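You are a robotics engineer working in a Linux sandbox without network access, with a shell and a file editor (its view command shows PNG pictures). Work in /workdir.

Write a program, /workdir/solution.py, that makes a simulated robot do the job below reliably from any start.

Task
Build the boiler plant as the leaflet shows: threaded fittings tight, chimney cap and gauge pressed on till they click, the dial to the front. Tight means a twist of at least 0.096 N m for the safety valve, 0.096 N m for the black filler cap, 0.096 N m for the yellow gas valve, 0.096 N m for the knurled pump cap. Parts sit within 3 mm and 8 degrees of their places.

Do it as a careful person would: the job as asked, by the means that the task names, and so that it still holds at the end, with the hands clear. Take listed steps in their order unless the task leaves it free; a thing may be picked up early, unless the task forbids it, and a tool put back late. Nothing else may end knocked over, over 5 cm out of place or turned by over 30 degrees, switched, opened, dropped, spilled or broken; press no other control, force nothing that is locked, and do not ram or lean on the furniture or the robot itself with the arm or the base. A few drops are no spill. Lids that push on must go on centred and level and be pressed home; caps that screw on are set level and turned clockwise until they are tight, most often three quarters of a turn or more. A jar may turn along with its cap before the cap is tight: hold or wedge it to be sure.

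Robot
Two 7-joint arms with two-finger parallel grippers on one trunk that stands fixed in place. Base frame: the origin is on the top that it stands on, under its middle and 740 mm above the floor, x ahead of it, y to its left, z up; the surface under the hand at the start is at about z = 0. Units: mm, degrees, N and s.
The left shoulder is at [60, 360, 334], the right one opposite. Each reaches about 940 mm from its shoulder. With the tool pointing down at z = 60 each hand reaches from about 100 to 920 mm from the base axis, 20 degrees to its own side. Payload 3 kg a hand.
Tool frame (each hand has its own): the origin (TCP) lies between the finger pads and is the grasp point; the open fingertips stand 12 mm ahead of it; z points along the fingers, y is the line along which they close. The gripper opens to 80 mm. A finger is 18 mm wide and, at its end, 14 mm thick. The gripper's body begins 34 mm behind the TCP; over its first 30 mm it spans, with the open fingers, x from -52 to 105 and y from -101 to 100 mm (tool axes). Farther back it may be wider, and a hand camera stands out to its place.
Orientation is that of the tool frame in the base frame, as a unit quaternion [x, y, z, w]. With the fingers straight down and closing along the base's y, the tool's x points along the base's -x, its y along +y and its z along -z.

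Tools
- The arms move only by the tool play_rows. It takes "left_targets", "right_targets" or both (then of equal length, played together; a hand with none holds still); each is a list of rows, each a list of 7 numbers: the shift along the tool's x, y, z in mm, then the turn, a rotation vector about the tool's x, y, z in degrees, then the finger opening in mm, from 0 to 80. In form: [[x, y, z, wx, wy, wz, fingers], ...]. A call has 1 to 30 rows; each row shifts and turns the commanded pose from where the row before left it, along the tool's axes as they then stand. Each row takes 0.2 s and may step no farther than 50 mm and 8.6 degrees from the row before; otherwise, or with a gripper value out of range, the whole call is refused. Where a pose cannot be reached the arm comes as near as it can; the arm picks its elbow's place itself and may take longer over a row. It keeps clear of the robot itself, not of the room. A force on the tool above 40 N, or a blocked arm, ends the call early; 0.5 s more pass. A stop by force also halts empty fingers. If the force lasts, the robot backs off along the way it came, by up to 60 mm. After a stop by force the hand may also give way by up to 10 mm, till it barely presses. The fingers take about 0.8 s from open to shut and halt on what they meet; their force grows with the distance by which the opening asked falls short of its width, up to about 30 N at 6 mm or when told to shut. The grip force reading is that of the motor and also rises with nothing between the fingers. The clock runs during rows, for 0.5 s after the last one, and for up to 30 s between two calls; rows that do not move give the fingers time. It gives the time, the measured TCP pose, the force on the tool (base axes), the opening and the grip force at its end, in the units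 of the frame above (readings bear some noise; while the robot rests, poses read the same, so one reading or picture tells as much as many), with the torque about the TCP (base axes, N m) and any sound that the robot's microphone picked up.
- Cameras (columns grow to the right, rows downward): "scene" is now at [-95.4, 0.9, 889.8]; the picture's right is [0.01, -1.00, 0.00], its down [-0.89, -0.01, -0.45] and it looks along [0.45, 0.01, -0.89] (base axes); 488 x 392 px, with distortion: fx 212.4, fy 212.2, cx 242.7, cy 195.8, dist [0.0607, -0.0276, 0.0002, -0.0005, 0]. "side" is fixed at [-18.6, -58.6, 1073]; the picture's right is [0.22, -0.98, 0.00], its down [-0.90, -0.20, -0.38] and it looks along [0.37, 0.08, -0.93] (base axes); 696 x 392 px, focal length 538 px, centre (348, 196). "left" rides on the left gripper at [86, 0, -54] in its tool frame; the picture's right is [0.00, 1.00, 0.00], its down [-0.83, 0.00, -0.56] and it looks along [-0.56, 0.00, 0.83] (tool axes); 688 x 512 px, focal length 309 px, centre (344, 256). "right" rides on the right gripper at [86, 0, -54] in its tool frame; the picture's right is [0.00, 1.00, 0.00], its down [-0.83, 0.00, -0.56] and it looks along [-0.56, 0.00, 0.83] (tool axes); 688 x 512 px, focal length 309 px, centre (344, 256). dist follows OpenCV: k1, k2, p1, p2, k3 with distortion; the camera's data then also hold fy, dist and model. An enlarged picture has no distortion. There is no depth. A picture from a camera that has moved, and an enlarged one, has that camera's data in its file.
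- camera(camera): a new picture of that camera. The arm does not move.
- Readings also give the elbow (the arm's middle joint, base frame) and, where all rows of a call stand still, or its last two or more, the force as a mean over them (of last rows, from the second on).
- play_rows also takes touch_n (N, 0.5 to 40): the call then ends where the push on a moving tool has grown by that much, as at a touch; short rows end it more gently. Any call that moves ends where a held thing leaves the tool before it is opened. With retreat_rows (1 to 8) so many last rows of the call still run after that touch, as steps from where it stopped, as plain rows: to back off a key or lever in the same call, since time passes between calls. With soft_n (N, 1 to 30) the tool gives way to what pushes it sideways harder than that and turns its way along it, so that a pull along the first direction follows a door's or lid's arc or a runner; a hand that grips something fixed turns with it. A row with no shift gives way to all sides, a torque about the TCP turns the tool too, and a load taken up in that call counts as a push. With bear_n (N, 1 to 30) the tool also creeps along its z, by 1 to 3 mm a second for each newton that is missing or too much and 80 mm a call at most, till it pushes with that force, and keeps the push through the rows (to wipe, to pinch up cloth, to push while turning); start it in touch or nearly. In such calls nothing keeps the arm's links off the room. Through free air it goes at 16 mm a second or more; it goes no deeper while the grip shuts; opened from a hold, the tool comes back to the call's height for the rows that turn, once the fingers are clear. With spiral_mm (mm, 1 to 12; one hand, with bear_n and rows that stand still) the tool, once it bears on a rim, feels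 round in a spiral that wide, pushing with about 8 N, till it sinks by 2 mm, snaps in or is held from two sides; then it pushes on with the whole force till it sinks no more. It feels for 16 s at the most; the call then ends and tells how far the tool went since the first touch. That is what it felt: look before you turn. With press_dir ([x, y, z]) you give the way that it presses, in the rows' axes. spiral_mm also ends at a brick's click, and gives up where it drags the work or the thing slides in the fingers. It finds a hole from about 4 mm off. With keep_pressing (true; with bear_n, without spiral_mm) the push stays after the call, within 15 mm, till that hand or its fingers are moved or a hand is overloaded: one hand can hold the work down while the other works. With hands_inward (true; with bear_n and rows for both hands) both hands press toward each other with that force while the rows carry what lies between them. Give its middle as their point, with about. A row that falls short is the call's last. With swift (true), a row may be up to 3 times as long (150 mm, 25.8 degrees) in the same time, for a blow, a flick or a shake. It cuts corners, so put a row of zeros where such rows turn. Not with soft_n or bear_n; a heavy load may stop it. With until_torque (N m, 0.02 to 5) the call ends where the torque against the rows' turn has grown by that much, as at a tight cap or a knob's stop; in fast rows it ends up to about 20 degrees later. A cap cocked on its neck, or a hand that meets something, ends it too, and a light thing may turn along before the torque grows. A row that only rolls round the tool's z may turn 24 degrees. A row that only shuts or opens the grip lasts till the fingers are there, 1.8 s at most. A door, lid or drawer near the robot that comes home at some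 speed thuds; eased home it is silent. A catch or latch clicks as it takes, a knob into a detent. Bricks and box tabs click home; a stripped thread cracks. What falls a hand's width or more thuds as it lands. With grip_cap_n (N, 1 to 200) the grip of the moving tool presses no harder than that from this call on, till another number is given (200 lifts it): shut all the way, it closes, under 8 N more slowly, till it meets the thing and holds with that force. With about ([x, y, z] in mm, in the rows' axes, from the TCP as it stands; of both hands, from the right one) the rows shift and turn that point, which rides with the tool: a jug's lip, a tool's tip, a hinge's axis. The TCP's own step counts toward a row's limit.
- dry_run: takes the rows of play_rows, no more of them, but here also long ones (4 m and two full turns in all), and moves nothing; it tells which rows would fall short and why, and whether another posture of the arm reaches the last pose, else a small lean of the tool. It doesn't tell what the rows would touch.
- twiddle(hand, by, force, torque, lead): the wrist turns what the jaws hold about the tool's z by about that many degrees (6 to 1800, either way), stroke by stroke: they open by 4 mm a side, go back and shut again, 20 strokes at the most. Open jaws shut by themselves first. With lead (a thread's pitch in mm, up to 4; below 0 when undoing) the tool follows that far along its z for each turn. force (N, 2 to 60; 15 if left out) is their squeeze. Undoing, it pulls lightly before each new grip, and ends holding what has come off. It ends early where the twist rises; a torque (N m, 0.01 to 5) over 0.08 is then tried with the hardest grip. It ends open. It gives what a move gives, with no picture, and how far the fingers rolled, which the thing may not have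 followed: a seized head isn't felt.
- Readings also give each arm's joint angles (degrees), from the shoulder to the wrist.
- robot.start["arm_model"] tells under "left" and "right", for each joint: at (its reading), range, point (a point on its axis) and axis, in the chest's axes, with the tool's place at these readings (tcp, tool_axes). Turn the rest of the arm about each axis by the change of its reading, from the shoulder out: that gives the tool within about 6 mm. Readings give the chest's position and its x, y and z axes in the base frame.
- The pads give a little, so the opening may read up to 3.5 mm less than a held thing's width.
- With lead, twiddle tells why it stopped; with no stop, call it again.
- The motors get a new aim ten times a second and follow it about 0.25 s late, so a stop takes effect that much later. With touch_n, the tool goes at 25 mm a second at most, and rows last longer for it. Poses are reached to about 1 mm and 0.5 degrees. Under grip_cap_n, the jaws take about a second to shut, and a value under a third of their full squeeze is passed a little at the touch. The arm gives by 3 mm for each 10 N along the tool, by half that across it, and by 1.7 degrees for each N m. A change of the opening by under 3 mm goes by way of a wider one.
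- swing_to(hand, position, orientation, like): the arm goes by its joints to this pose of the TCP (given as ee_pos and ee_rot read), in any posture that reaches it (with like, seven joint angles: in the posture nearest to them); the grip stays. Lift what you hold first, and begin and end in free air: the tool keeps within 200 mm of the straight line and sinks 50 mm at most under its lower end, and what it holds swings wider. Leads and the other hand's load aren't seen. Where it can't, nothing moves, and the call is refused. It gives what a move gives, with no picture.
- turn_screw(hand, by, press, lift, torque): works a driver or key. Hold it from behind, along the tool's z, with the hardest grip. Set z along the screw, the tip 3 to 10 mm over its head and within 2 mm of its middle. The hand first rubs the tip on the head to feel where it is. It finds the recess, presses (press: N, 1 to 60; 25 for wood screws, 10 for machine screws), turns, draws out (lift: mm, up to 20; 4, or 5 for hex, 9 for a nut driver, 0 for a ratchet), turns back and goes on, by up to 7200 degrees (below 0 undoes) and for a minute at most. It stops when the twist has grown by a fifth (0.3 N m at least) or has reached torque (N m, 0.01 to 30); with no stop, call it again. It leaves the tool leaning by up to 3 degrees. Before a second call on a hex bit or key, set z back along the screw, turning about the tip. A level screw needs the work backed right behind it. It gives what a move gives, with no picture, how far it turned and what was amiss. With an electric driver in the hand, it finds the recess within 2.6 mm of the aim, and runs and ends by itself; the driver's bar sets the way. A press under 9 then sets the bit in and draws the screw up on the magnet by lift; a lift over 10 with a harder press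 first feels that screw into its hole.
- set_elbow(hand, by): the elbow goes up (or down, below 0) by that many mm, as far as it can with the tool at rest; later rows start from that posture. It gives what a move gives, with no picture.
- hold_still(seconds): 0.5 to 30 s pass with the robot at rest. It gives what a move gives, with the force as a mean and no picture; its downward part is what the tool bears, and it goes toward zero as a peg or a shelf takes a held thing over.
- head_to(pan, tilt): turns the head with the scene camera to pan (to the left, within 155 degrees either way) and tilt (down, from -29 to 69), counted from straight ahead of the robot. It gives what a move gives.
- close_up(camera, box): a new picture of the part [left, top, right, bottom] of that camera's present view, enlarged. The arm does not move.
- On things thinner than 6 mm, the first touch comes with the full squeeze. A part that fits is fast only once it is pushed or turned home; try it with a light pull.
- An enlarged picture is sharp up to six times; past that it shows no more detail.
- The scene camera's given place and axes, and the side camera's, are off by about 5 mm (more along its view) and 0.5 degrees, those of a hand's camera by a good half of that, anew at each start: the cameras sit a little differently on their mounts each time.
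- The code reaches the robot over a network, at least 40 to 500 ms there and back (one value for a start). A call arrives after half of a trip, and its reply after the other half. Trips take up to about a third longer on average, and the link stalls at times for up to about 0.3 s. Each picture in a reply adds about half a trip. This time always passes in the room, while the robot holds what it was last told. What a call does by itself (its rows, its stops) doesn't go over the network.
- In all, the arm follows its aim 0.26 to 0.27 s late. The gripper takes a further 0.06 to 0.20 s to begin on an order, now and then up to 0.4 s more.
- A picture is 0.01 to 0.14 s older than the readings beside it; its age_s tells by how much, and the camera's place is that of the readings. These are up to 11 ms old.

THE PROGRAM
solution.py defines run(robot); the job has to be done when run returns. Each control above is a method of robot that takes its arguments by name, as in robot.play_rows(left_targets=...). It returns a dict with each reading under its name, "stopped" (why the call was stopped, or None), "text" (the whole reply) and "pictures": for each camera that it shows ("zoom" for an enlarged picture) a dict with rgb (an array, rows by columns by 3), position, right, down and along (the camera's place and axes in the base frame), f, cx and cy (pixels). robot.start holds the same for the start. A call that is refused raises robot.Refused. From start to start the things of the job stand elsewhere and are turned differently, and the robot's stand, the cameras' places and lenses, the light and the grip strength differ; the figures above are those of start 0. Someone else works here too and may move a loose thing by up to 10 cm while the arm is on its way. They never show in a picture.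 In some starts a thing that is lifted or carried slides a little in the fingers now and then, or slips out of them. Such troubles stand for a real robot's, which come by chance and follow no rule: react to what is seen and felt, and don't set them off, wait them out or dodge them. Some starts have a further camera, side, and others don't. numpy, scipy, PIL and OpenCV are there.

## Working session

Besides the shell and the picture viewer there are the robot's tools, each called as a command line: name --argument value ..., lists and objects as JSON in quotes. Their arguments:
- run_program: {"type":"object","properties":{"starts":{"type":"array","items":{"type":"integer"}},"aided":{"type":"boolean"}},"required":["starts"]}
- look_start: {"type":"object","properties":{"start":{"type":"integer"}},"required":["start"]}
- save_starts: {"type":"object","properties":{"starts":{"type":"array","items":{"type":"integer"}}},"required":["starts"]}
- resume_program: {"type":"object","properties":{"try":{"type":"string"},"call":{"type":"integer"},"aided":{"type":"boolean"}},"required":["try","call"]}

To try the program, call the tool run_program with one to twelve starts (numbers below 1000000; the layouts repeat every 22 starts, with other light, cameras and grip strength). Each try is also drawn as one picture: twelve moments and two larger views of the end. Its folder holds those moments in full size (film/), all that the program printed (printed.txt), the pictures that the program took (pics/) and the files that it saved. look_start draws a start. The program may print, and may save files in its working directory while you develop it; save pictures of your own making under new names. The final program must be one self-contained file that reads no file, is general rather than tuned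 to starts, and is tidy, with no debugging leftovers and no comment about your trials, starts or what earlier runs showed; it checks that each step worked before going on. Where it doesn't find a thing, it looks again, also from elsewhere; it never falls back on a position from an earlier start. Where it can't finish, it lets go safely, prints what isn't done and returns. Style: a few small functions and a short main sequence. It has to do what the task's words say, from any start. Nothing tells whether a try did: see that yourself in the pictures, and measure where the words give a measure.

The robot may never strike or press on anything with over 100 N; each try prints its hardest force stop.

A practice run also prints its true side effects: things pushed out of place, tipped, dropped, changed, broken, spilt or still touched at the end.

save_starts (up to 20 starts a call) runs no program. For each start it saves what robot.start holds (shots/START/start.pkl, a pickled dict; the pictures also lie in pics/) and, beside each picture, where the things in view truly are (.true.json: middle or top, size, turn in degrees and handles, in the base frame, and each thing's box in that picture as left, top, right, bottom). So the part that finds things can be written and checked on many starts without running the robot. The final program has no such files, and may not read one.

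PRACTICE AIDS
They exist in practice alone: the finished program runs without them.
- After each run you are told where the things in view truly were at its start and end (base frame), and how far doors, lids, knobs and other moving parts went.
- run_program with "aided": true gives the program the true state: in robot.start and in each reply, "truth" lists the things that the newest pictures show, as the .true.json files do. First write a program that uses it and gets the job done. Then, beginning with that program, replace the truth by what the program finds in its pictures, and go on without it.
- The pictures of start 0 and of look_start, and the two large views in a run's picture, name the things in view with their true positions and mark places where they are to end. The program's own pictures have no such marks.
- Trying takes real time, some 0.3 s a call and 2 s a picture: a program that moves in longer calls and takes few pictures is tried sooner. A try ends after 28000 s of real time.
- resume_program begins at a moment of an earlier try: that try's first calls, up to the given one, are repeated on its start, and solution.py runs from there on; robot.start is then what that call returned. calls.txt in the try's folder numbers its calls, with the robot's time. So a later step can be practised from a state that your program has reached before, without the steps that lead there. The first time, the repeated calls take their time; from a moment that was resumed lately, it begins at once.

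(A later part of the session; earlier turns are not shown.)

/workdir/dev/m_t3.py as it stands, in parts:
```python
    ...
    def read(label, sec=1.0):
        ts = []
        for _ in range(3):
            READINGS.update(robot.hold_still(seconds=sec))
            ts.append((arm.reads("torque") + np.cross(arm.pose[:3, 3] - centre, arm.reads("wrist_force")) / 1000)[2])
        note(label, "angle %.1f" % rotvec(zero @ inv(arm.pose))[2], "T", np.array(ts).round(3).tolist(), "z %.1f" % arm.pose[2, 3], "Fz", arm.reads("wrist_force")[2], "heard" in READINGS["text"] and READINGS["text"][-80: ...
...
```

```bash
cd /workdir && python3 - <<'E'
import ast,re
s=open('solution.py').read()
t=ast.parse(s)
names=set()
for n in ast.walk(t):
    if isinstance(n,(ast.FunctionDef,ast.ClassDef)): names.add(n.name)
for n in t.body:
    if isinstance(n,ast.Assign):
        for x in ast.walk(n):
            if isinstance(x,ast.Name) and isinstance(x.ctx,ast.Store): names.add(x.id)
    if isinstance(n,(ast.Import,ast.ImportFrom)):
        for a in n.names: names.add(a.asname or a.name)
for k in sorted(names):
    if len(re.findall(r'\b'+re.escape(k)+r'\b',s))<2: print('unused',k)
import builtins
stored={x.id for x in ast.walk(t) if isinstance(x,ast.Name) and isinstance(x.ctx,ast.Store)}|names|{a.arg for x in ast.walk(t) if isinstance(x,ast.arguments) for a in x.args+x.kwonlyargs+[y for y in (x.vararg,x.kwarg) if y]}|{x.name for x in ast.walk(t) if isinstance(x,ast.ExceptHandler)}|set(dir(builtins))
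print({x.id for x in ast.walk(t) if isinstance(x,ast.Name)}-stored)
E
sed -n 1265,1570p solution.py
```

```text
unused run
set()
            pose, amount, near = guesses.pop(part)
            if pose is None or explained(part, pose[None], near)[0] < amount - 0.1 * abs(amount):
                guesses[part] = best_guess(part, views, low, high, effort)
                continue
            sure += [part] * int(settle_on(part, pose, near))
            if part in sure or effort == 3:
                for view in views:
                    cover(view, [(part.shape, part.pose)])
            else:
                part.pose = None
    return len(sure) == len(parts)


# ---------------------------------------------------------------- choosing grasps

Grasp = namedtuple("Grasp", "cost arm pose width opening goal stroke", defaults=[None, 0])
Goal = namedtuple("Goal", "pose hosts depth finish")
RELEASE, BARRED = np.array([0, 5]), 100
CHANCE = np.random.default_rng(1)


def ticks(half, step):
    return np.arange(-(half // step), half // step + 1) * step


def firmness(on_pad):
    """How widely (mm) a pad bears on a face, given by its points (x, z) from the pad's middle."""
    weight = np.clip((9 - abs(on_pad).max(2)) / 4, 0, 1)[..., None]
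    share = weight / (weight.sum(1, keepdims=True) + 1e-6)
    scatter = ((share * on_pad ** 2).sum(1) - (share * on_pad).sum(1) ** 2).sum(1)
    return np.minimum(np.sqrt(scatter + 0.5), 4.5) * weight.max((1, 2))


def pad_places(face, points, width):
    """Where (x, z) the pads can close on a face with the hand clear of these points; how firm, also after a slide."""
    size, out = np.linalg.norm(face, axis=1).max(), abs(points[:, 1]) - width / 2
    across = ticks(size + 7, 1.3 + size / 12)
    x, central = points[:, 0] - across[:, None], abs(points[:, 1]) < 24
    fingers, palm = (abs(x) < 10.5) & (out > 0.6) & (out < 34), abs(x) < 21
    box, camera = central & (abs(x + 36) < 19), central & (abs(x - 92) < 20)
    deepest = (points[:, 2] + np.select([fingers, palm, box, camera], [-13, 33.2, 39.5, 43], 999)).min(1)
    places = np.stack(np.broadcast_arrays(across[:, None], np.minimum(across - 3, deepest[:, None])), -1).reshape(-1, 2)
    on_pad = face[:, ::2] - places[:, None] - [0, 3]
    return places, firmness(on_pad), firmness(on_pad + [0, 7])


@lru_cache(None)
def holds(part):
    """Tool poses, in a part's frame, that hold it: each with its width, its flaw and a number for its direction."""
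    found, skin = [], part.shape.skin(1.5 + part.shape.radius / 40)
    flips = turn("z", [0] if part.round else [0, 180])
    for (centre, width, high, broad), tilt, flip in itertools.product(part.grips, range(-175, 181, 5), flips):
        turned = turn("y", tilt) @ TOOL_DOWN @ flip
        face = [(x, 0, z) for x in ticks(broad, 1 + broad / 6) for z in ticks(high, 1 + high / 8)]
        places, firm, slid = pad_places(carry(inv(turned), face), carry(inv(centre @ turned), skin), width)
        places, firm = places[firm > 0.8], (0.7 * firm + 0.3 * np.minimum(firm, slid))[firm > 0.8]
        tools = turned @ frame(np.insert(places, 1, 0, axis=1))
        flaw = 7 / firm + abs(tools[:, 0, 3]) * (0.05 + part.shape.area / 15000) + max(width - 66, 0) / 4
        drawn_back = tools[:, :3, 3] * -np.sign(turned[:3, 2].round(3))
        better = (drawn_back >= drawn_back[:, None] - 1).all(2) & (flaw < flaw[:, None] + 0.03)
        rank = flaw - 0.02 * drawn_back.sum(1) + np.arange(len(flaw)) * 1e-7
        keep = ~(better & (rank < rank[:, None])).any(1)
        found.append(np.broadcast_arrays(width, flaw[keep], len(found)) + (centre @ tools[keep],))
    return [np.concatenate(column) for column in zip(*found)]


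def lean_costs(poses, tools, widths):
    """For each hold (rows) and each pose of the part (columns), what the tool's lean costs; the table bars some."""
    x, y, z, height = np.moveaxis(poses[:, 2] @ tools, 2, 0)
    lowest = np.minimum.reduce([12 * z - 9 * abs(x) - (widths[:, None] / 2 + 17) * abs(y),
                                -36 * z - 18 * abs(x) - 99 * abs(y), 100 * x - 50 * z - 22 * abs(y)])
    return 4 * (1 + z) + 2 * abs(x) + 5 * abs(y) + BARRED * ((z > -0.35) | (height + lowest < 0.9))


def plainly_blocked(tools, widths, relief):
    """At which tool poses some corner of the hand, with its fingers at these widths, is in a thing or a post."""
    points = HAND_CORNERS + widths[:, None, None] / 2 * np.sign(HAND_CORNERS) * [0, 1, 0] * (HAND_CORNERS[:, 2:] > -30)
    points = carry(tools.astype("f4"), points.astype("f4"))
    blocked = relief.depth(points, 0).max(1) > 0
    near = ~blocked & (post_room(tools[:, None, :3, 3]) < 130)
    blocked[near] = post_room(points[near]) < POST_GAP
    return blocked


def reach_costs(poses, tools, widths, leans, kinds, relief):
    """These lean costs plus the strain, for each arm; for the strain, holds of one direction count alike."""
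    k, t = np.nonzero(leans < BARRED)
    leans[k, t] += BARRED * plainly_blocked(poses[t] @ tools[k], widths[k], relief)
    k, t = np.nonzero(leans < BARRED)
    _, first, same = np.unique(kinds[k] * len(poses) + t, return_index=True, return_inverse=True)
    costs = np.array([leans, leans])
    for arm, cost in zip(ARMS, costs if len(k) else []):
        strain = arm.strain(poses[t[first]] @ tools[k[first]], relief)[1][same]
        cost[k, t] += strain + BARRED * (strain > 8)
    return costs


def room_costs(tools, openings, relief, wanted=True):
    """For each wanted tool pose, what the nearness of things to the hand costs, with its fingers at these openings."""
    room, free = np.zeros(len(tools)), np.ones(len(tools), bool) & wanted
    fingers = np.concatenate([finger_points(opening) for opening in openings])
    room[free] = relief.room(tools[free], fingers)
    near = (room > 0.9) & (post_room(tools[:, None, :3, 3]) < 150)
    if near.any():
        room[near] = np.minimum(room[near], post_room(carry(tools[near], np.r_[fingers, BODY_POINTS][::2])) - POST_GAP)
    room[room > 0.9] = np.minimum(room[room > 0.9], 0.6 * relief.room(tools[room > 0.9], SWEPT_POINTS) + 0.2)
    return np.where(room > 0.9, 5 / room.clip(0.9), BARRED)


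def with_room_to_turn(costs, goal):
    """Costs of stances round a part's axis, raised for a part to be screwed where the hand can't turn clockwise."""
    ahead = [np.roll(costs, k, -1).clip(0, 12) for k in range(costs.shape[-1] // 6 + 1)]
    return costs + (np.mean(np.maximum.accumulate(ahead), axis=0) - ahead[0]) / 2 * (goal.finish == "screw")


def plan(part, goal, limit, relief, whim, suits):
    """The cheapest suitable grasp under a limit with which an arm can take a part to a goal."""
    twins = turn("z", np.degrees(np.arctan2(part.pose[2, 1], part.pose[2, 0])) * part.round) @ part.twins
    (widths, flaws, kinds, tools), both = holds(part), (part.pose @ twins, goal.pose() @ part.twins)
    leans = [lean_costs(poses, tools, widths) for poses in both]
    keep = flaws + leans[0].min(1) + leans[1].min(1) + 2 < limit
    widths, flaws, kinds, tools = widths[keep], flaws[keep], kinds[keep], tools[keep]
    taking, setting = (reach_costs(poses, tools, widths, lean[keep], kinds, relief) for poses, lean in zip(both, leans))
    taking += flaws[:, None] + whim * CHANCE.random((2, kinds.max(initial=0) + 1, len(twins)))[:, kinds]
    floors, best, budget = (taking.min(2) + setting.min(2)).min(0) + 1.5, None, 600
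    for k in np.argsort(floors):
        budget -= 10 if best else 1
        if floors[k] > limit or budget < 0:
            break
        room = room_costs(both[1] @ tools[k], widths[k] + RELEASE, relief, setting[:, k].min(0) < limit)
        costs = taking[:, k] + with_room_to_turn(setting[:, k] + room, goal).min(1, keepdims=True)
        for opening in np.minimum(widths[k] + [16, 7], 80):
            total = costs + 8 / (opening - widths[k])
            total += room_costs(both[0] @ tools[k], [opening, widths[k]], relief, total.min(0) < limit)
            side, twin = np.unravel_index(total.argmin(), total.shape)
            if total.min() < limit and suits(twins[twin] @ tools[k], opening):
                limit = total.min()
                best = Grasp(limit, ARMS[side], twins[twin] @ tools[k], widths[k], opening, goal)
    return best


def first_plan(part, goals, whim=0, suits=lambda pose, opening: True):
    """The cheapest grasp toward the first of these goals that there is one for."""
    relief = Relief([part])
    plans = (plan(part, goal, limit + whim, relief, whim, suits) for goal in goals for limit in (7, 30))
    return next(filter(None, plans), None)


def turning_grasp(part, whim):
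    """The grasp that gives a part on its thread the longest and safest strokes."""
    (widths, flaws, kinds, tools), relief = holds(part), Relief([part])
    stances, strokes = shift(*part.pose[:2, 3], part.place[2, 3]) @ turn("z", range(0, -360, -3)), np.arange(3, 112, 3)
    flaws = flaws + whim * CHANCE.random(len(flaws)) + 4 * (widths.max() - widths)
    leans = lean_costs(stances, tools, widths) + flaws[:, None]
    best, limit = None, 40

    def totals(costs):
        worst = np.maximum.accumulate([np.roll(costs, -k, -1) for k in range(len(strokes) + 1)])[1:]
        return worst.T + 150 / strokes

    for k in np.argsort(leans[:, 0]):
        if leans[k, 0] + 3 > limit:
            break
        costs = leans[k] + room_costs(stances @ tools[k], widths[k] + RELEASE, relief)
        for arm in ARMS if totals(costs).min() < limit - 0.3 else []:
            strain = arm.strain(stances @ tools[k], relief)[1]
            total = totals(costs + strain + BARRED * (strain > 8))
            if total.min() < limit:
                (stance, stroke), limit = np.unravel_index(total.argmin(), total.shape), total.min()
                pose = inv(part.pose) @ stances[stance] @ tools[k]
                best = Grasp(limit, arm, pose, widths[k], widths[k] + RELEASE[1], stroke=strokes[stroke])
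    return best


def final_goal(part):
    return Goal(lambda: shift(z=part.thread) @ part.place, part.hosts, part.depth - part.thread, part.finish)


def holder_goals(part):
    """The part's holder, if it has one, that is free, and the part does not stand upright in or near it."""
    if part.holder is None or apart(part.pose, RACK.pose @ part.holder)[0] < 6 * part.pose[2, 2]:
        return []
    free = Relief([part, RACK]).depth(carry(RACK.pose @ part.holder, part.shape.cloud), 3).max() < 0
    return [Goal(lambda: RACK.pose @ part.holder, [RACK], 8, None)] * int(free)


def free_spots(part):
    """Three flat spots with room round them for the hand, between the boards' outer ends, and out of the way."""
    ends = np.concatenate([carry(board.pose, board.shape.corners)[:, 1] for board in (BOARD, RACK)])
    spots = bench_grid(15, (200, ends.min()), (570, min(ends.max(), BENCH[1, 1] - 70))).reshape(-1, 3)
    relief, ring = Relief([part]), bench_grid(12, (-132, -132), (133, 133)).reshape(-1, 3)
    spots[:, 2] = relief.depth(spots, 0)
    reach, heights = np.linalg.norm(ring, axis=1), relief.depth(spots[:, None] + ring, 5)
    cost = np.sqrt((np.maximum(heights + 10 - reach / 20, 0) ** 2).mean(1)) + abs(spots - [350, 0, 0]).sum(1) / 100
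    under = relief.depth(spots[:, None] + min(part.shape.radius + 3, 75) * np.r_[SIGHTS, SIGHTS / 2] * [1, 1, 0], 0)
    cost += np.maximum(170 - post_room(spots[:, None]), 0) / 5
    cost += BARRED * ((abs(under) > 0.6).any(1) | (spots[:, 2] > 11))
    cost += BARRED * (abs(carry(inv(PLATE.pose), spots)) < np.add([160, 110, 99], part.shape.radius)).all(1)
    for awaited in {*loose()[:1]} - {part}:
        cost += np.maximum(280 - np.linalg.norm(spots - awaited.middle, axis=1), 0) / 8
    for _ in range(3):
        spot = spots[cost.argmin()]
        if cost.min() < BARRED:
            yield spot
        cost += BARRED * (np.linalg.norm(spots - spot, axis=1) < 130)


def laid_down(part, sides):
    """Poses in which a part, turned as one of these sides and then headed any way, rests flat at a free spot."""
    relief = Relief([part])
    for side, spot, heading in itertools.product(sides, free_spots(part), range(0, 360, 45)):
        pose = turn("z", heading) @ side @ frame(-part.shape.middle)
        corners = carry(pose, part.shape.corners)
        flat = abs(relief.depth(spot + corners * [1, 1, 0], 2)).max() < 0.6
        if flat and not (heading and part.round and side[2, 2] > 0.99):
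            yield frame(spot - UP * corners[:, 2].min()) @ pose


def table_goals(part):
    """Goals at free spots for a part: upright ones, then lying ones, or for one on its head, tipping ones."""
    lying = SIDES[2:{1: 6, 2: 4}.get(len(part.twins), 3)]
    lying = turn("y", 120) if part.pose[2, 2] < -0.8 else lying[np.argmax(lying[:, 2, :3] @ part.pose[2, :3])]
    for pose in laid_down(part, [HERE] if part.pose[2, 2] > 0.8 else [HERE, lying]):
        if same_pose(part, pose, part.pose) > 10:
            yield Goal(lambda pose=pose: pose, [], 0, None)


def leads_on(part, goal):
    """Whether a part that has come to this goal could go on to its place or its holder, or be stood up."""
    with posed({part: shift(z=-1.2) @ goal.pose()}):
        upright = itertools.islice(table_goals(part), 0 if part.pose[2, 2] > 0.8 else 2)
        return first_plan(part, [final_goal(part), *holder_goals(part), *upright])


def straddles(part, tool, opening):
    """Whether the open fingers, at a pose of the tool in the part's frame, pass on either side of the part."""
    x, y, z = carry(inv(tool), part.shape.cloud).T
    return not ((abs(x) < 8) & (z < 12) & (abs(abs(y) - opening / 2 - 7) < 7.5)).any()


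def offset_grasp(part, whim, anyhow, spare, out, up):
    """A grasp, chosen as if a part lay so much farther from the posts and higher, that takes it to its holder
    or to a free spot; unless anyhow, to one from which it can go on.
    """
    actual, thought = part.pose, shift(*out * from_posts(part.middle), up) @ part.pose

    def suits(pose, opening):
        tool = thought @ pose
        return spare_room(tool, opening) > spare and (not out or straddles(part, inv(actual) @ tool, opening))

    with posed({part: thought}):
        if plan(part, Goal(lambda: thought, [], 0, None), 60, Relief([part]), 0, suits):
            for goal in itertools.chain([] if out + up else holder_goals(part), table_goals(part)):
                grasp = first_plan(part, [goal], whim, suits)
                if grasp and (anyhow or goal.hosts or thought[2, 2] < -0.8 or leads_on(part, goal)):
                    return grasp._replace(pose=inv(actual) @ thought @ grasp.pose)
    return None


def grasp_aside(part, whim, anyhow=False):
    """The first grasp aside. A part that lies too low or too near a post is taken with the pads' edges."""
    spares, outs = ((1.3, -5), (0, 2, 3.5, 5, 7, 9)) if post_room(part.middle[None]) < 85 else ((-5,), (0,))
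    offsets = sorted(itertools.product(outs, (0, 1.2, 2.2)), key=lambda offset: offset[0] + 5 * offset[1])
    grasps = (offset_grasp(part, whim, anyhow, spare, *offset) for spare in spares for offset in offsets)
    return next(filter(None, grasps), None)


def next_grasp(part, whim):
    return first_plan(part, [final_goal(part)], whim) or grasp_aside(part, whim)


def stance(arm, part, hold, opening, goal, relief):
    """The turn about its axis with which a part so held is best set at a goal, and what that costs."""
    tools = (turn("z", range(0, 360, 5)) if part.round else part.twins) @ inv(hold)
    poses = goal.pose() @ tools
    costs = room_costs(poses, opening + RELEASE, relief)
    costs += (costs >= BARRED) * -relief.room(poses, hand_points(opening)).clip(max=1) * 10
    costs = with_room_to_turn(costs + arm.strain(poses, relief)[1] + 5 * abs(poses[:, 2, 1]), goal)
    return tools[costs.argmin()] @ hold, costs.min()


def blockers(part, whim):
    """Loose parts that keep the hand from a part: of its nearest neighbours, as few as will do."""
    others = sorted(set(loose()) - {part}, key=lambda each: apart(each.pose, part.pose)[0] - each.shape.radius)
    for count in (1, 3, 6, len(others)):
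        poses = {each: each.pose for each in others[:count]}
        with posed(dict.fromkeys(poses)):
            grasp, relief = next_grasp(part, whim), Relief([part])
        if grasp:
            twist, _ = stance(grasp.arm, part, inv(grasp.pose), grasp.width, grasp.goal, relief)
            tools = np.array([part.pose, grasp.goal.pose() @ twist]) @ grasp.pose
            alone = [Relief(standing())] + [Relief(standing(), [item]) for item in poses.items()]
            least, *costs = [sum(room_costs(tools, [grasp.opening], one) + grasp.arm.strain(tools, one)[1])
                             for one in alone]
            return [each for each, cost in zip(poses, costs) if cost > least + 4] or [others[np.argmax(costs)]]
    return []


def in_the_way(part):
    """Whether a loose part lies on the bedplate, or so near that the plant would shut it in."""
    x, y, _ = abs(carry(inv(PLATE.pose) @ part.pose, part.shape.corners)).T
    gap = np.maximum(x - 140, y - 90).min()
    if not 5 < gap < 110:
        return gap <= 5
    with posed({}):
        for each in PARTS[:PARTS.index(part)]:
```

```bash
cd /workdir && sed -n 1570,2002p solution.py
```

```text
        for each in PARTS[:PARTS.index(part)]:
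            each.pose = each.pose if each.built else each.place
        way_out = first_plan(part, [final_goal(part), *itertools.islice(table_goals(part), 1)])
    return not way_out or way_out.cost > 20


# ---------------------------------------------------------------- taking, setting and fastening parts

SEATED = play(1.5, 0.5, 0.4, 1)
STILL, TIGHT, MOST_TURNING = [[0.0] * 7], 0.12, 2000


def near_its_place(part, within=10):
    return all(host is PLATE or host.built for host in part.hosts) and apart(part.pose, part.place)[0] < within


def nearest_twin(part, pose, to):
    twins = pose @ part.twins
    return twins[apart(twins, to)[1].argmin()]


def best_fit(part, starts, stiffness, views, reaches):
    """Gives a part the pose, fitted from one of these starts, that its outline bears out best; returns how well."""
    fits = []
    for part.pose in starts:
        fits.append((fit_outlines(stiffness, views, reaches)[part][0], part.pose))
    support, part.pose = max(fits, key=lambda fit: fit[0])
    return support


def fit_askew(part, views):
    """Fits a part that may be somewhat shifted, tilted or turned from where it is thought to be."""
    steps = np.r_[np.zeros((1, 6)), np.diag([4, 4, 4, 10, 10, 18]), -np.diag([4, 4, 4, 10, 10, 18])]
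    best_fit(part, nudge(part.pose, steps, part.middle), {part: LOOSE}, views, (5, 3, 1.5))
    return fit_outlines({part: LOOSE}, views, (2, 1))[part][0]


def sits(part, views):
    """Whether the pictures show a part at its place, or on its thread above it. If so, it is given that pose."""
    if not near_its_place(part):
        return False
    believed = part.pose
    starts = believed, nearest_twin(part, shift(z=part.thread * (not part.fast)) @ part.place, believed)
    support = best_fit(part, starts, {part: play(2, 2, 2, 3), **dict.fromkeys(part.hosts, SEATED)}, views, (3, 2, 1))
    pose, askew = part.pose, fit_askew(part, views) if support < 0.33 else 0
    if askew > support + 0.06:
        support, pose = askew, part.pose
    error = inv(nearest_twin(part, part.place, pose)) @ pose
    (x, y, z), turned = error[:3, 3], np.linalg.norm(rotvec(error) * [1, 1, not part.round])
    highest = 1.6 if part.fast else 2.2 + part.thread
    good = support > (0.18 if part.fast else 0.23) and np.hypot(x, y) < 2.2 and -2.5 < z < highest and turned < 5
    part.pose = pose if good else believed
    return good


def right_way_round(part, views):
    """Turns a part end for end if its whole outline speaks for that: a stud is too small to tell by colours."""
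    poses, fits = part.pose @ frame(part.shape.heart) @ SIDES[:2] @ frame(-part.shape.heart), []
    if Relief([part]).depth(carry(poses[1], part.shape.corners), 0).max() < 5:
        for part.pose in poses:
            support, length = fit_outlines({part: play(1, 1, 1, 1)}, views, (2, 1), most=2000)[part]
            fits.append(((support - 0.15) * length, part.pose))
        part.pose = max(fits, key=lambda fit: fit[0])[1]


def settle(part, views):
    """Settles the pose of a loose part from close pictures of it."""
    expected, part.pose = part.pose, None
    for view in views:
        read_colours(view, standing())
    if not (views and settle_on(part, expected, views)):
        part.pose = expected
        outlined = views and fit_askew(part, views) > 0.3
        if not outlined or explained(part, part.pose[None], views)[0] < -0.03 * part.shape.area:
            part.pose = expected
            raise Lost(part)
    right_way_round(part, views)
    if angle(part.pose[:3, 2], UP) < 4:
        part.pose = frame(part.middle) @ turn("z", rotvec(part.pose)[2]) @ frame(-part.shape.middle)
        fit_outlines({part: play(3, 3, 0.3, 10)}, views, (2, 1))


def clear_of(part, hold):
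    """The step back along the tool that frees the open fingers of a part."""
    inside = carry(hold, part.shape.cloud)
    return shift(z=inside[abs(inside[:, 0]) < 15, 2].min() - 22)


def way_over(arm, goal, relief, before=()):
    """A way to bring the held part over a goal, if there is one, and the tool's pose for each height over it."""
    for _ in range(3 if len(arm.load.twins) > 1 else 1):
        twist, cost = stance(arm, arm.load, arm.hold, arm.width, goal, relief)

        def above(height):
            return shift(z=height) @ goal.pose() @ twist @ inv(arm.hold)

        path = arm.way_to(above(goal.depth + 22), relief, [above(0)], before) if cost < BARRED + 60 else None
        if path is not None:
            break
    return path, above


def raised(tool, width):
    """The tool's pose after lifting a part; beside a post, which is wider higher up, it is also farther out."""
    return shift(*10 * (spare_room(tool, width) < 8) * from_posts(tool[:3, 3]), 25) @ tool


def can_carry(part, grasp):
    """Whether the hand that is over a part could take it on to the grasp's goal."""
    arm, tool = grasp.arm, part.pose @ grasp.pose
    arm.load, arm.hold, arm.width = part, inv(grasp.pose), grasp.width
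    path, _ = way_over(arm, grasp.goal, Relief([part]), [tool, raised(tool, grasp.width)])
    arm.load = None
    if path is None:
        arm.refused.append(tool)
    return path is not None


def come_over(part, choose_grasp, whim):
    """Brings a hand over a part, set for the first chosen grasp that its arm can see through; none if there is none."""
    for more in range(8):
        grasp = choose_grasp(part, whim + more // 3)
        if not grasp:
            break
        arm, tool, relief = grasp.arm, part.pose @ grasp.pose, Relief()
        arm.other.park(relief)
        arm.opening, over = grasp.opening, tool @ clear_of(part, inv(grasp.pose))
        path = arm.way_to(over, relief, [tool])
        if path is None and more > 0 and not arm.parked:
            arm.park(relief)
            path = arm.way_to(over, relief, [tool])
        if arm.drive(path) and (not grasp.goal or can_carry(part, grasp)):
            return grasp
    return None


def take_hold(part, grasp, views):
    """Makes sure that the part is still under the hand, and closes the fingers on it."""
    arm, back, expected = grasp.arm, clear_of(part, inv(grasp.pose)), part.pose
    view, near = View(arm, part.middle, part.shape.radius + 12), play(3, 1, 1, 0.1 if part.round else 3)
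    support, length = fit_outlines({part: near}, [view], (3, 1.5))[part]
    if support < 0.17 and length > 20:
        part.pose = expected
        raise Lost(part)
    fit_outlines({part: near}, views + [view], (2, 1))
    goal = part.pose @ grasp.pose
    arm.go(goal @ back @ shift(z=6), 5)
    touched = arm.go(goal, 5, touch_n=5)
    if not touched and (inv(arm.pose) @ goal)[2, 3] > 0.55:
        touched = arm.go(goal, 5, touch_n=4)
    if touched and apart(arm.pose, goal)[0] > 3:
        arm.go(arm.pose @ back)
        raise Trouble(f"the hand met something on its way to the {part.name}")
    x, y, z = (inv(arm.pose) @ goal)[:3, 3]
    arm.width, arm.hold = arm.grip(0), shift(x, 0, z) @ inv(grasp.pose)
    if not -4.5 < arm.width - grasp.width < 2.5:
        let_go(arm, part, max(grasp.opening, min(arm.width + 6, 80)))
        raise Trouble(f"the fingers did not close on the {part.name} as they should")


def let_go(arm, part, opening=None):
    arm.load = None
    arm.grip(opening or arm.reads("opening") + RELEASE[1] + 1)
    arm.go(arm.pose @ clear_of(part, arm.hold), 10)


def lift(arm, part):
    """Lifts the held part, unless it slips or is fast to something; one that is clicked on is turned to the front."""
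    on_its_place = bool(part.finish) and near_its_place(part, 6)
    start, arm.origin, arm.load, part.pose = arm.pose, part.pose, part, None
    stuck = arm.go(raised(start, arm.width), 5, touch_n=3 if on_its_place else 12)
    part.fast = bool(stuck) and on_its_place and part.finish == "click"
    heavy = arm.reads("wrist_force")[2] < -2.7 - part.shape.radius / 20
    if stuck or heavy or abs(arm.reads("opening") - arm.width) > 3.5:
        arm.go(start, 3, **({} if stuck else {"touch_n": 3}))
        if part.fast and not part.round:
            arm.follow(arc(arm.pose, part.place[:3, 3], rotvec(arm.origin @ inv(part.place))[2]), until_torque=0.1)
        part.pose = arm.pose @ arm.hold if stuck else arm.origin
        let_go(arm, part, min(arm.width + RELEASE[1] + 1, 80))
        raise Trouble(f"the {part.name} does not come away with the hand")


def sight_load(arm, goal, helped, reaches):
    """Finds how the held part lies in the hand, where it may have slid, and where its hosts are."""
    part, expected = arm.load, arm.pose @ arm.hold
    centre = (goal.pose()[:3, 3] + UP * goal.depth + carry(expected, [part.shape.middle])[0]) / 2
    views = [View(each, centre, part.shape.radius + 25) for each in ([arm, arm.other] if helped else [arm])]
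    in_hand, fits = play((3, 0.4), 3, (1.5, 6), 2, arm.pose), []
    for down, swing in itertools.product((0, 7, 14), (0, -14, 14)):
        part.pose = shift(z=-down) @ arm.pose @ turn("y", swing) @ arm.hold
        support, _ = fit_outlines({part: in_hand}, views, reaches, most=200)[part]
        fits.append((support - 0.004 * (down + abs(swing)), part.pose))
        if fits[0][0] > 0.42 or len(reaches) < 3:
            break
    part.pose = max(fits, key=lambda fit: fit[0])[1]
    support = fit_outlines({part: in_hand, **dict.fromkeys(goal.hosts, SEATED)}, views, reaches)
    arm.hold, part.pose = inv(arm.pose) @ part.pose if support[part][0] > 0.17 else arm.hold, None
    for host in goal.hosts:
        if support[host][0] < 0.17 and support[host][1] > 40:
            raise Lost(host)


def line_up(arm, goal, above):
    """Brings the held part right over its goal, as both hands' cameras see it."""
    arm.go(above(goal.depth + 12), 4, touch_n=4)
    mouth = goal.pose()[:3, 3] + UP * (goal.depth + 3)
    helped = close_look(mouth, arm.load.shape.radius + 25, [(arm.pose @ LENS)[:3, 3]], arms=[arm.other],
                        targets=mouth + np.outer([0, 15], UP))
    try:
        sight_load(arm, goal, helped, (6, 3, 1.5, 1))
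        arm.go(above(goal.depth + 5), 4)
        sight_load(arm, goal, helped, (2, 1))
    finally:
        if helped:
            arm.other.withdraw()
    arm.go(above(goal.depth + 1.5), 3)


def insert(arm, goal, above):
    """Lowers the held part into or onto its goal, feeling for it if need be; tells whether it went home."""
    part = arm.load
    arm.go(above(-2), 2, touch_n=5)
    down = (-arm.pose[2, :3]).tolist()
    if (arm.pose - above(0))[2, 3] > 2:
        arm.play(STILL * 10, bear_n=8, spiral_mm=3, press_dir=down)
    home = (arm.pose - above(0))[2, 3] < 2.2
    if home and goal.finish == "click":
        for force in (10, 16, 24):
            if force == 10 or not part.fast:
                arm.play(STILL * 6, bear_n=force, press_dir=down)
        return part.fast
    if home and goal.finish == "screw":
        arm.follow(arc(arm.pose, goal.pose()[:3, 3], 15), until_torque=0.1)
    return home or part.fast


def put(arm, goal):
    """Brings the held part to its goal, sets it there and lets go."""
    part, (path, above) = arm.load, way_over(arm, goal, Relief())
    if not arm.drive(path):
        raise OutOfReach(f"the {arm.side} arm cannot bring the {part.name} where it should")
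    if goal.hosts:
        for _ in range(3):
            line_up(arm, goal, above)
            if insert(arm, goal, above):
                break
            arm.go(shift(z=goal.depth + 16) @ arm.pose, 5)
        else:
            raise Trouble(f"the {part.name} does not go home")
    else:
        arm.go(above(-5), 3, touch_n=3)
    part.pose = arm.pose @ arm.hold
    let_go(arm, part)


def arc(pose, centre, degrees):
    """Poses, a row apart, that turn a pose clockwise about the upright through a point."""
    angles = np.linspace(0, -degrees, max(int(abs(degrees) / 7.5) + 2, 5 * (degrees > 0)))[1:]
    return nudge(pose, np.outer(angles, [0, 0, 0, 0, 0, 1]), centre)


def tighten(part, views, whim):
    """Turns a part on its thread till three of the last five strokes meet more than the twist asked for early on."""
    grasp = come_over(part, turning_grasp, whim)
    if not grasp:
        raise Trouble(f"there is no room to turn the {part.name}")
    take_hold(part, grasp, views)
    arm, centre, start, resisted = grasp.arm, part.pose[:3, 3], part.pose @ grasp.pose, []
    for number in range(MOST_TURNING // grasp.stroke):
        stopped = arm.follow(arc(arm.pose, centre, grasp.stroke), until_torque=TIGHT)
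        turned = rotvec(start @ inv(arm.pose))[2]
        resisted.append("torque" in (stopped or "") and turned < max(0.6 * grasp.stroke, 25))
        if sum(resisted[-5:]) == 3:
            part.fast = True
            break
        back = arm.rows(arc(nudge(start, [0, 0, 0, 0, 0, -turned], centre), centre, -turned))
        arm.play([[*row[:6], grasp.opening] for row in STILL + back] + STILL)
    let_go(arm, part, grasp.opening)
    if not part.fast:
        raise Trouble(f"the {part.name} does not come tight")


# ---------------------------------------------------------------- the job

SURVEY_POINTS = np.array([(230, -430, 0), (490, -400, 0), (440, -130, 0), (220, -150, 0),
                          (220, 150, 0), (440, 130, 0), (490, 430, 0), (230, 470, 0)])


def survey_table():
    return survey(SURVEY_POINTS, 100, [290, 340], [52, 62], 2)


def find_everything():
    """Finds the boards, the leaflet and the bedplate from high up, then the parts from nearer."""
    views = survey(np.array([(360, 270, 0), (360, -270, 0)]), 280, [420, 480], [55, 65, 75], 3)
    find_furniture(views)
    views += survey_table()
    for view in views:
        read_colours(view, [])
    LEAFLET.pose = improve(LEAFLET, LEAFLET.pose[None], views, [8, 15, 0, 0, 0, 2])[0][0]
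    fit_outlines(dict.fromkeys(FURNITURE, FLAT), views, [8, 4, 2], play(3, 3, 0.3, 0.3), 200)
    find_parts(PARTS, views)


def search(part):
    """Looks for a part round where it last was, then for all loose parts on the whole table."""
    spot, part.pose, part.built = part.middle * [1, 1, 0], None, False
    views = survey([spot], 85, [250, 300], [50, 62, 74], 5)
    if not views or not find_parts([part], views, spot[:2] - 150, spot[:2] + 150):
        part.pose = None
        find_parts([part] + [each for each in loose() if not near_its_place(each)], views + survey_table())


def check_rack():
    """Finds the board with the holders anew, and the loose parts with it."""
    views = survey([RACK.middle], 100, [340, 420], [52, 62], 4)
    fit_outlines({RACK: FLAT}, views, (25, 12, 6, 3))
    find_parts([part for part in loose() if not near_its_place(part)], views + survey_table())


def check_plant():
    """Finds the bedplate anew, with what is built on it, and unticks the parts that no longer sit right."""
    built, before = [part for part in PARTS if part.built], PLATE.pose
    views = survey([PLATE.middle + 30 * UP], 85, [290, 340], [45, 60], 4)
    if fit_outlines({PLATE: FLAT}, views, (6, 3, 1.5))[PLATE][0] < 0.27:
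        find_plate(views)
    for part in built:
        part.pose = PLATE.pose @ inv(before) @ part.pose
    for part in built:
        if not (part is WING and PUMP_CAP.built or sits(part, views)):
            part.built = sits(part, look_at(part.middle, part.shape.radius + 18, [part]))


def move(part, views, choose_grasp, whim):
    """Takes a loose part where the chosen grasp leads; tells whether there was one."""
    settle(part, views)
    grasp = come_over(part, choose_grasp, whim)
    if grasp:
        take_hold(part, grasp, views)
        lift(grasp.arm, part)
        put(grasp.arm, grasp.goal)
    return grasp


def advance(part, setbacks):
    """Looks at a part and does what is due: ticks it off, tightens it or moves it. Returns what is in its way."""
    views = look_at(part.middle, part.shape.radius + 18, [part])
    if not sits(part, views) or part.finish == "click" and not part.fast:
        if not move(part, views, grasp_aside if setbacks % 4 == 3 else next_grasp, setbacks):
            return blockers(part, setbacks)
    elif part.finish == "screw" and not part.fast:
        tighten(part, views, setbacks)
    else:
        part.built = True
    return []


def set_back():
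    """Sets a part that is still held down again as it lay: where it was taken from, else at a free spot."""
    for arm in [arm for arm in ARMS if arm.load]:
        for pose in [arm.origin, *laid_down(arm.load, [frame(rot=arm.origin[:3, :3])])]:
            with suppress(OutOfReach):
                return put(arm, Goal(lambda: pose, [], 8, None))
        raise Trouble(f"the {arm.load.name} cannot be set down")


def attempt(step, *arguments):
    """Runs a step; after trouble, frees the hands and finds what has gone astray. Tells whether all went well."""
    try:
        step(*arguments)
        return True
    except Trouble as trouble:
        lost = [trouble.thing] if isinstance(trouble, Lost) else []
    try:
        set_back()
    except Lost as trouble:
        lost.append(trouble.thing)
    if RACK in lost:
        check_rack()
    elif lost:
        check_plant()
    for thing in lost:
        if thing in PARTS and not thing.built:
            search(thing)
    return False


def set_aside(part, whim):
    if not move(part, look_at(part.middle, part.shape.radius + 18, [part]), partial(grasp_aside, anyhow=True), whim):
        raise Trouble(f"the {part.name} cannot be moved aside")


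def clear_away(parts):
    """Moves these parts out of the way; one that resists is tried again after the others."""
    for whim in range(3):
        parts = [part for part in parts if not attempt(set_aside, part, whim)]


def build_step(part, tries):
    for arm in ARMS if tries % 4 == 0 else []:
        arm.refused.clear()
    clear_away(advance(part, max(tries - 2, 0)))


def build():
    """Fits the parts in the leaflet's order, till a last look at the whole finds each in its place."""
    tries = Counter()
    clear_away([part for part in PARTS if in_the_way(part)])
    while not all(part.built for part in PARTS):
        part = next(part for part in PARTS if not part.built)
        if tries[part] > 14:
            raise Trouble(f"the {part.name} could not be fitted")
        attempt(build_step, part, tries[part])
        tries[part] += 1
        if all(part.built for part in PARTS):
            check_plant()


def run(robot):
    READINGS.update(robot.start)
    ARMS[:] = [Arm(robot, "left"), Arm(robot, "right")]
    try:
        find_everything()
        build()
    except (Trouble, robot.Refused) as trouble:
        print("Stopped:", trouble)
        with suppress(Trouble, robot.Refused):
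            set_back()
    for arm in ARMS:
        with suppress(Trouble, robot.Refused):
            arm.park(Relief(floor=85))
    undone = [part.name for part in PARTS if not part.built]
    print("Not done: " + ", ".join(undone) if undone else "The boiler plant is built.")
```

```bash
cd /workdir && cp solution.py bak/solution_042.py && cp -r src bak/src_1240 && tail -n +8 tmp/g1_041.txt | cut -c1-200; grep -c FAILED tmp/g1_041.txt
```

```text
0
```

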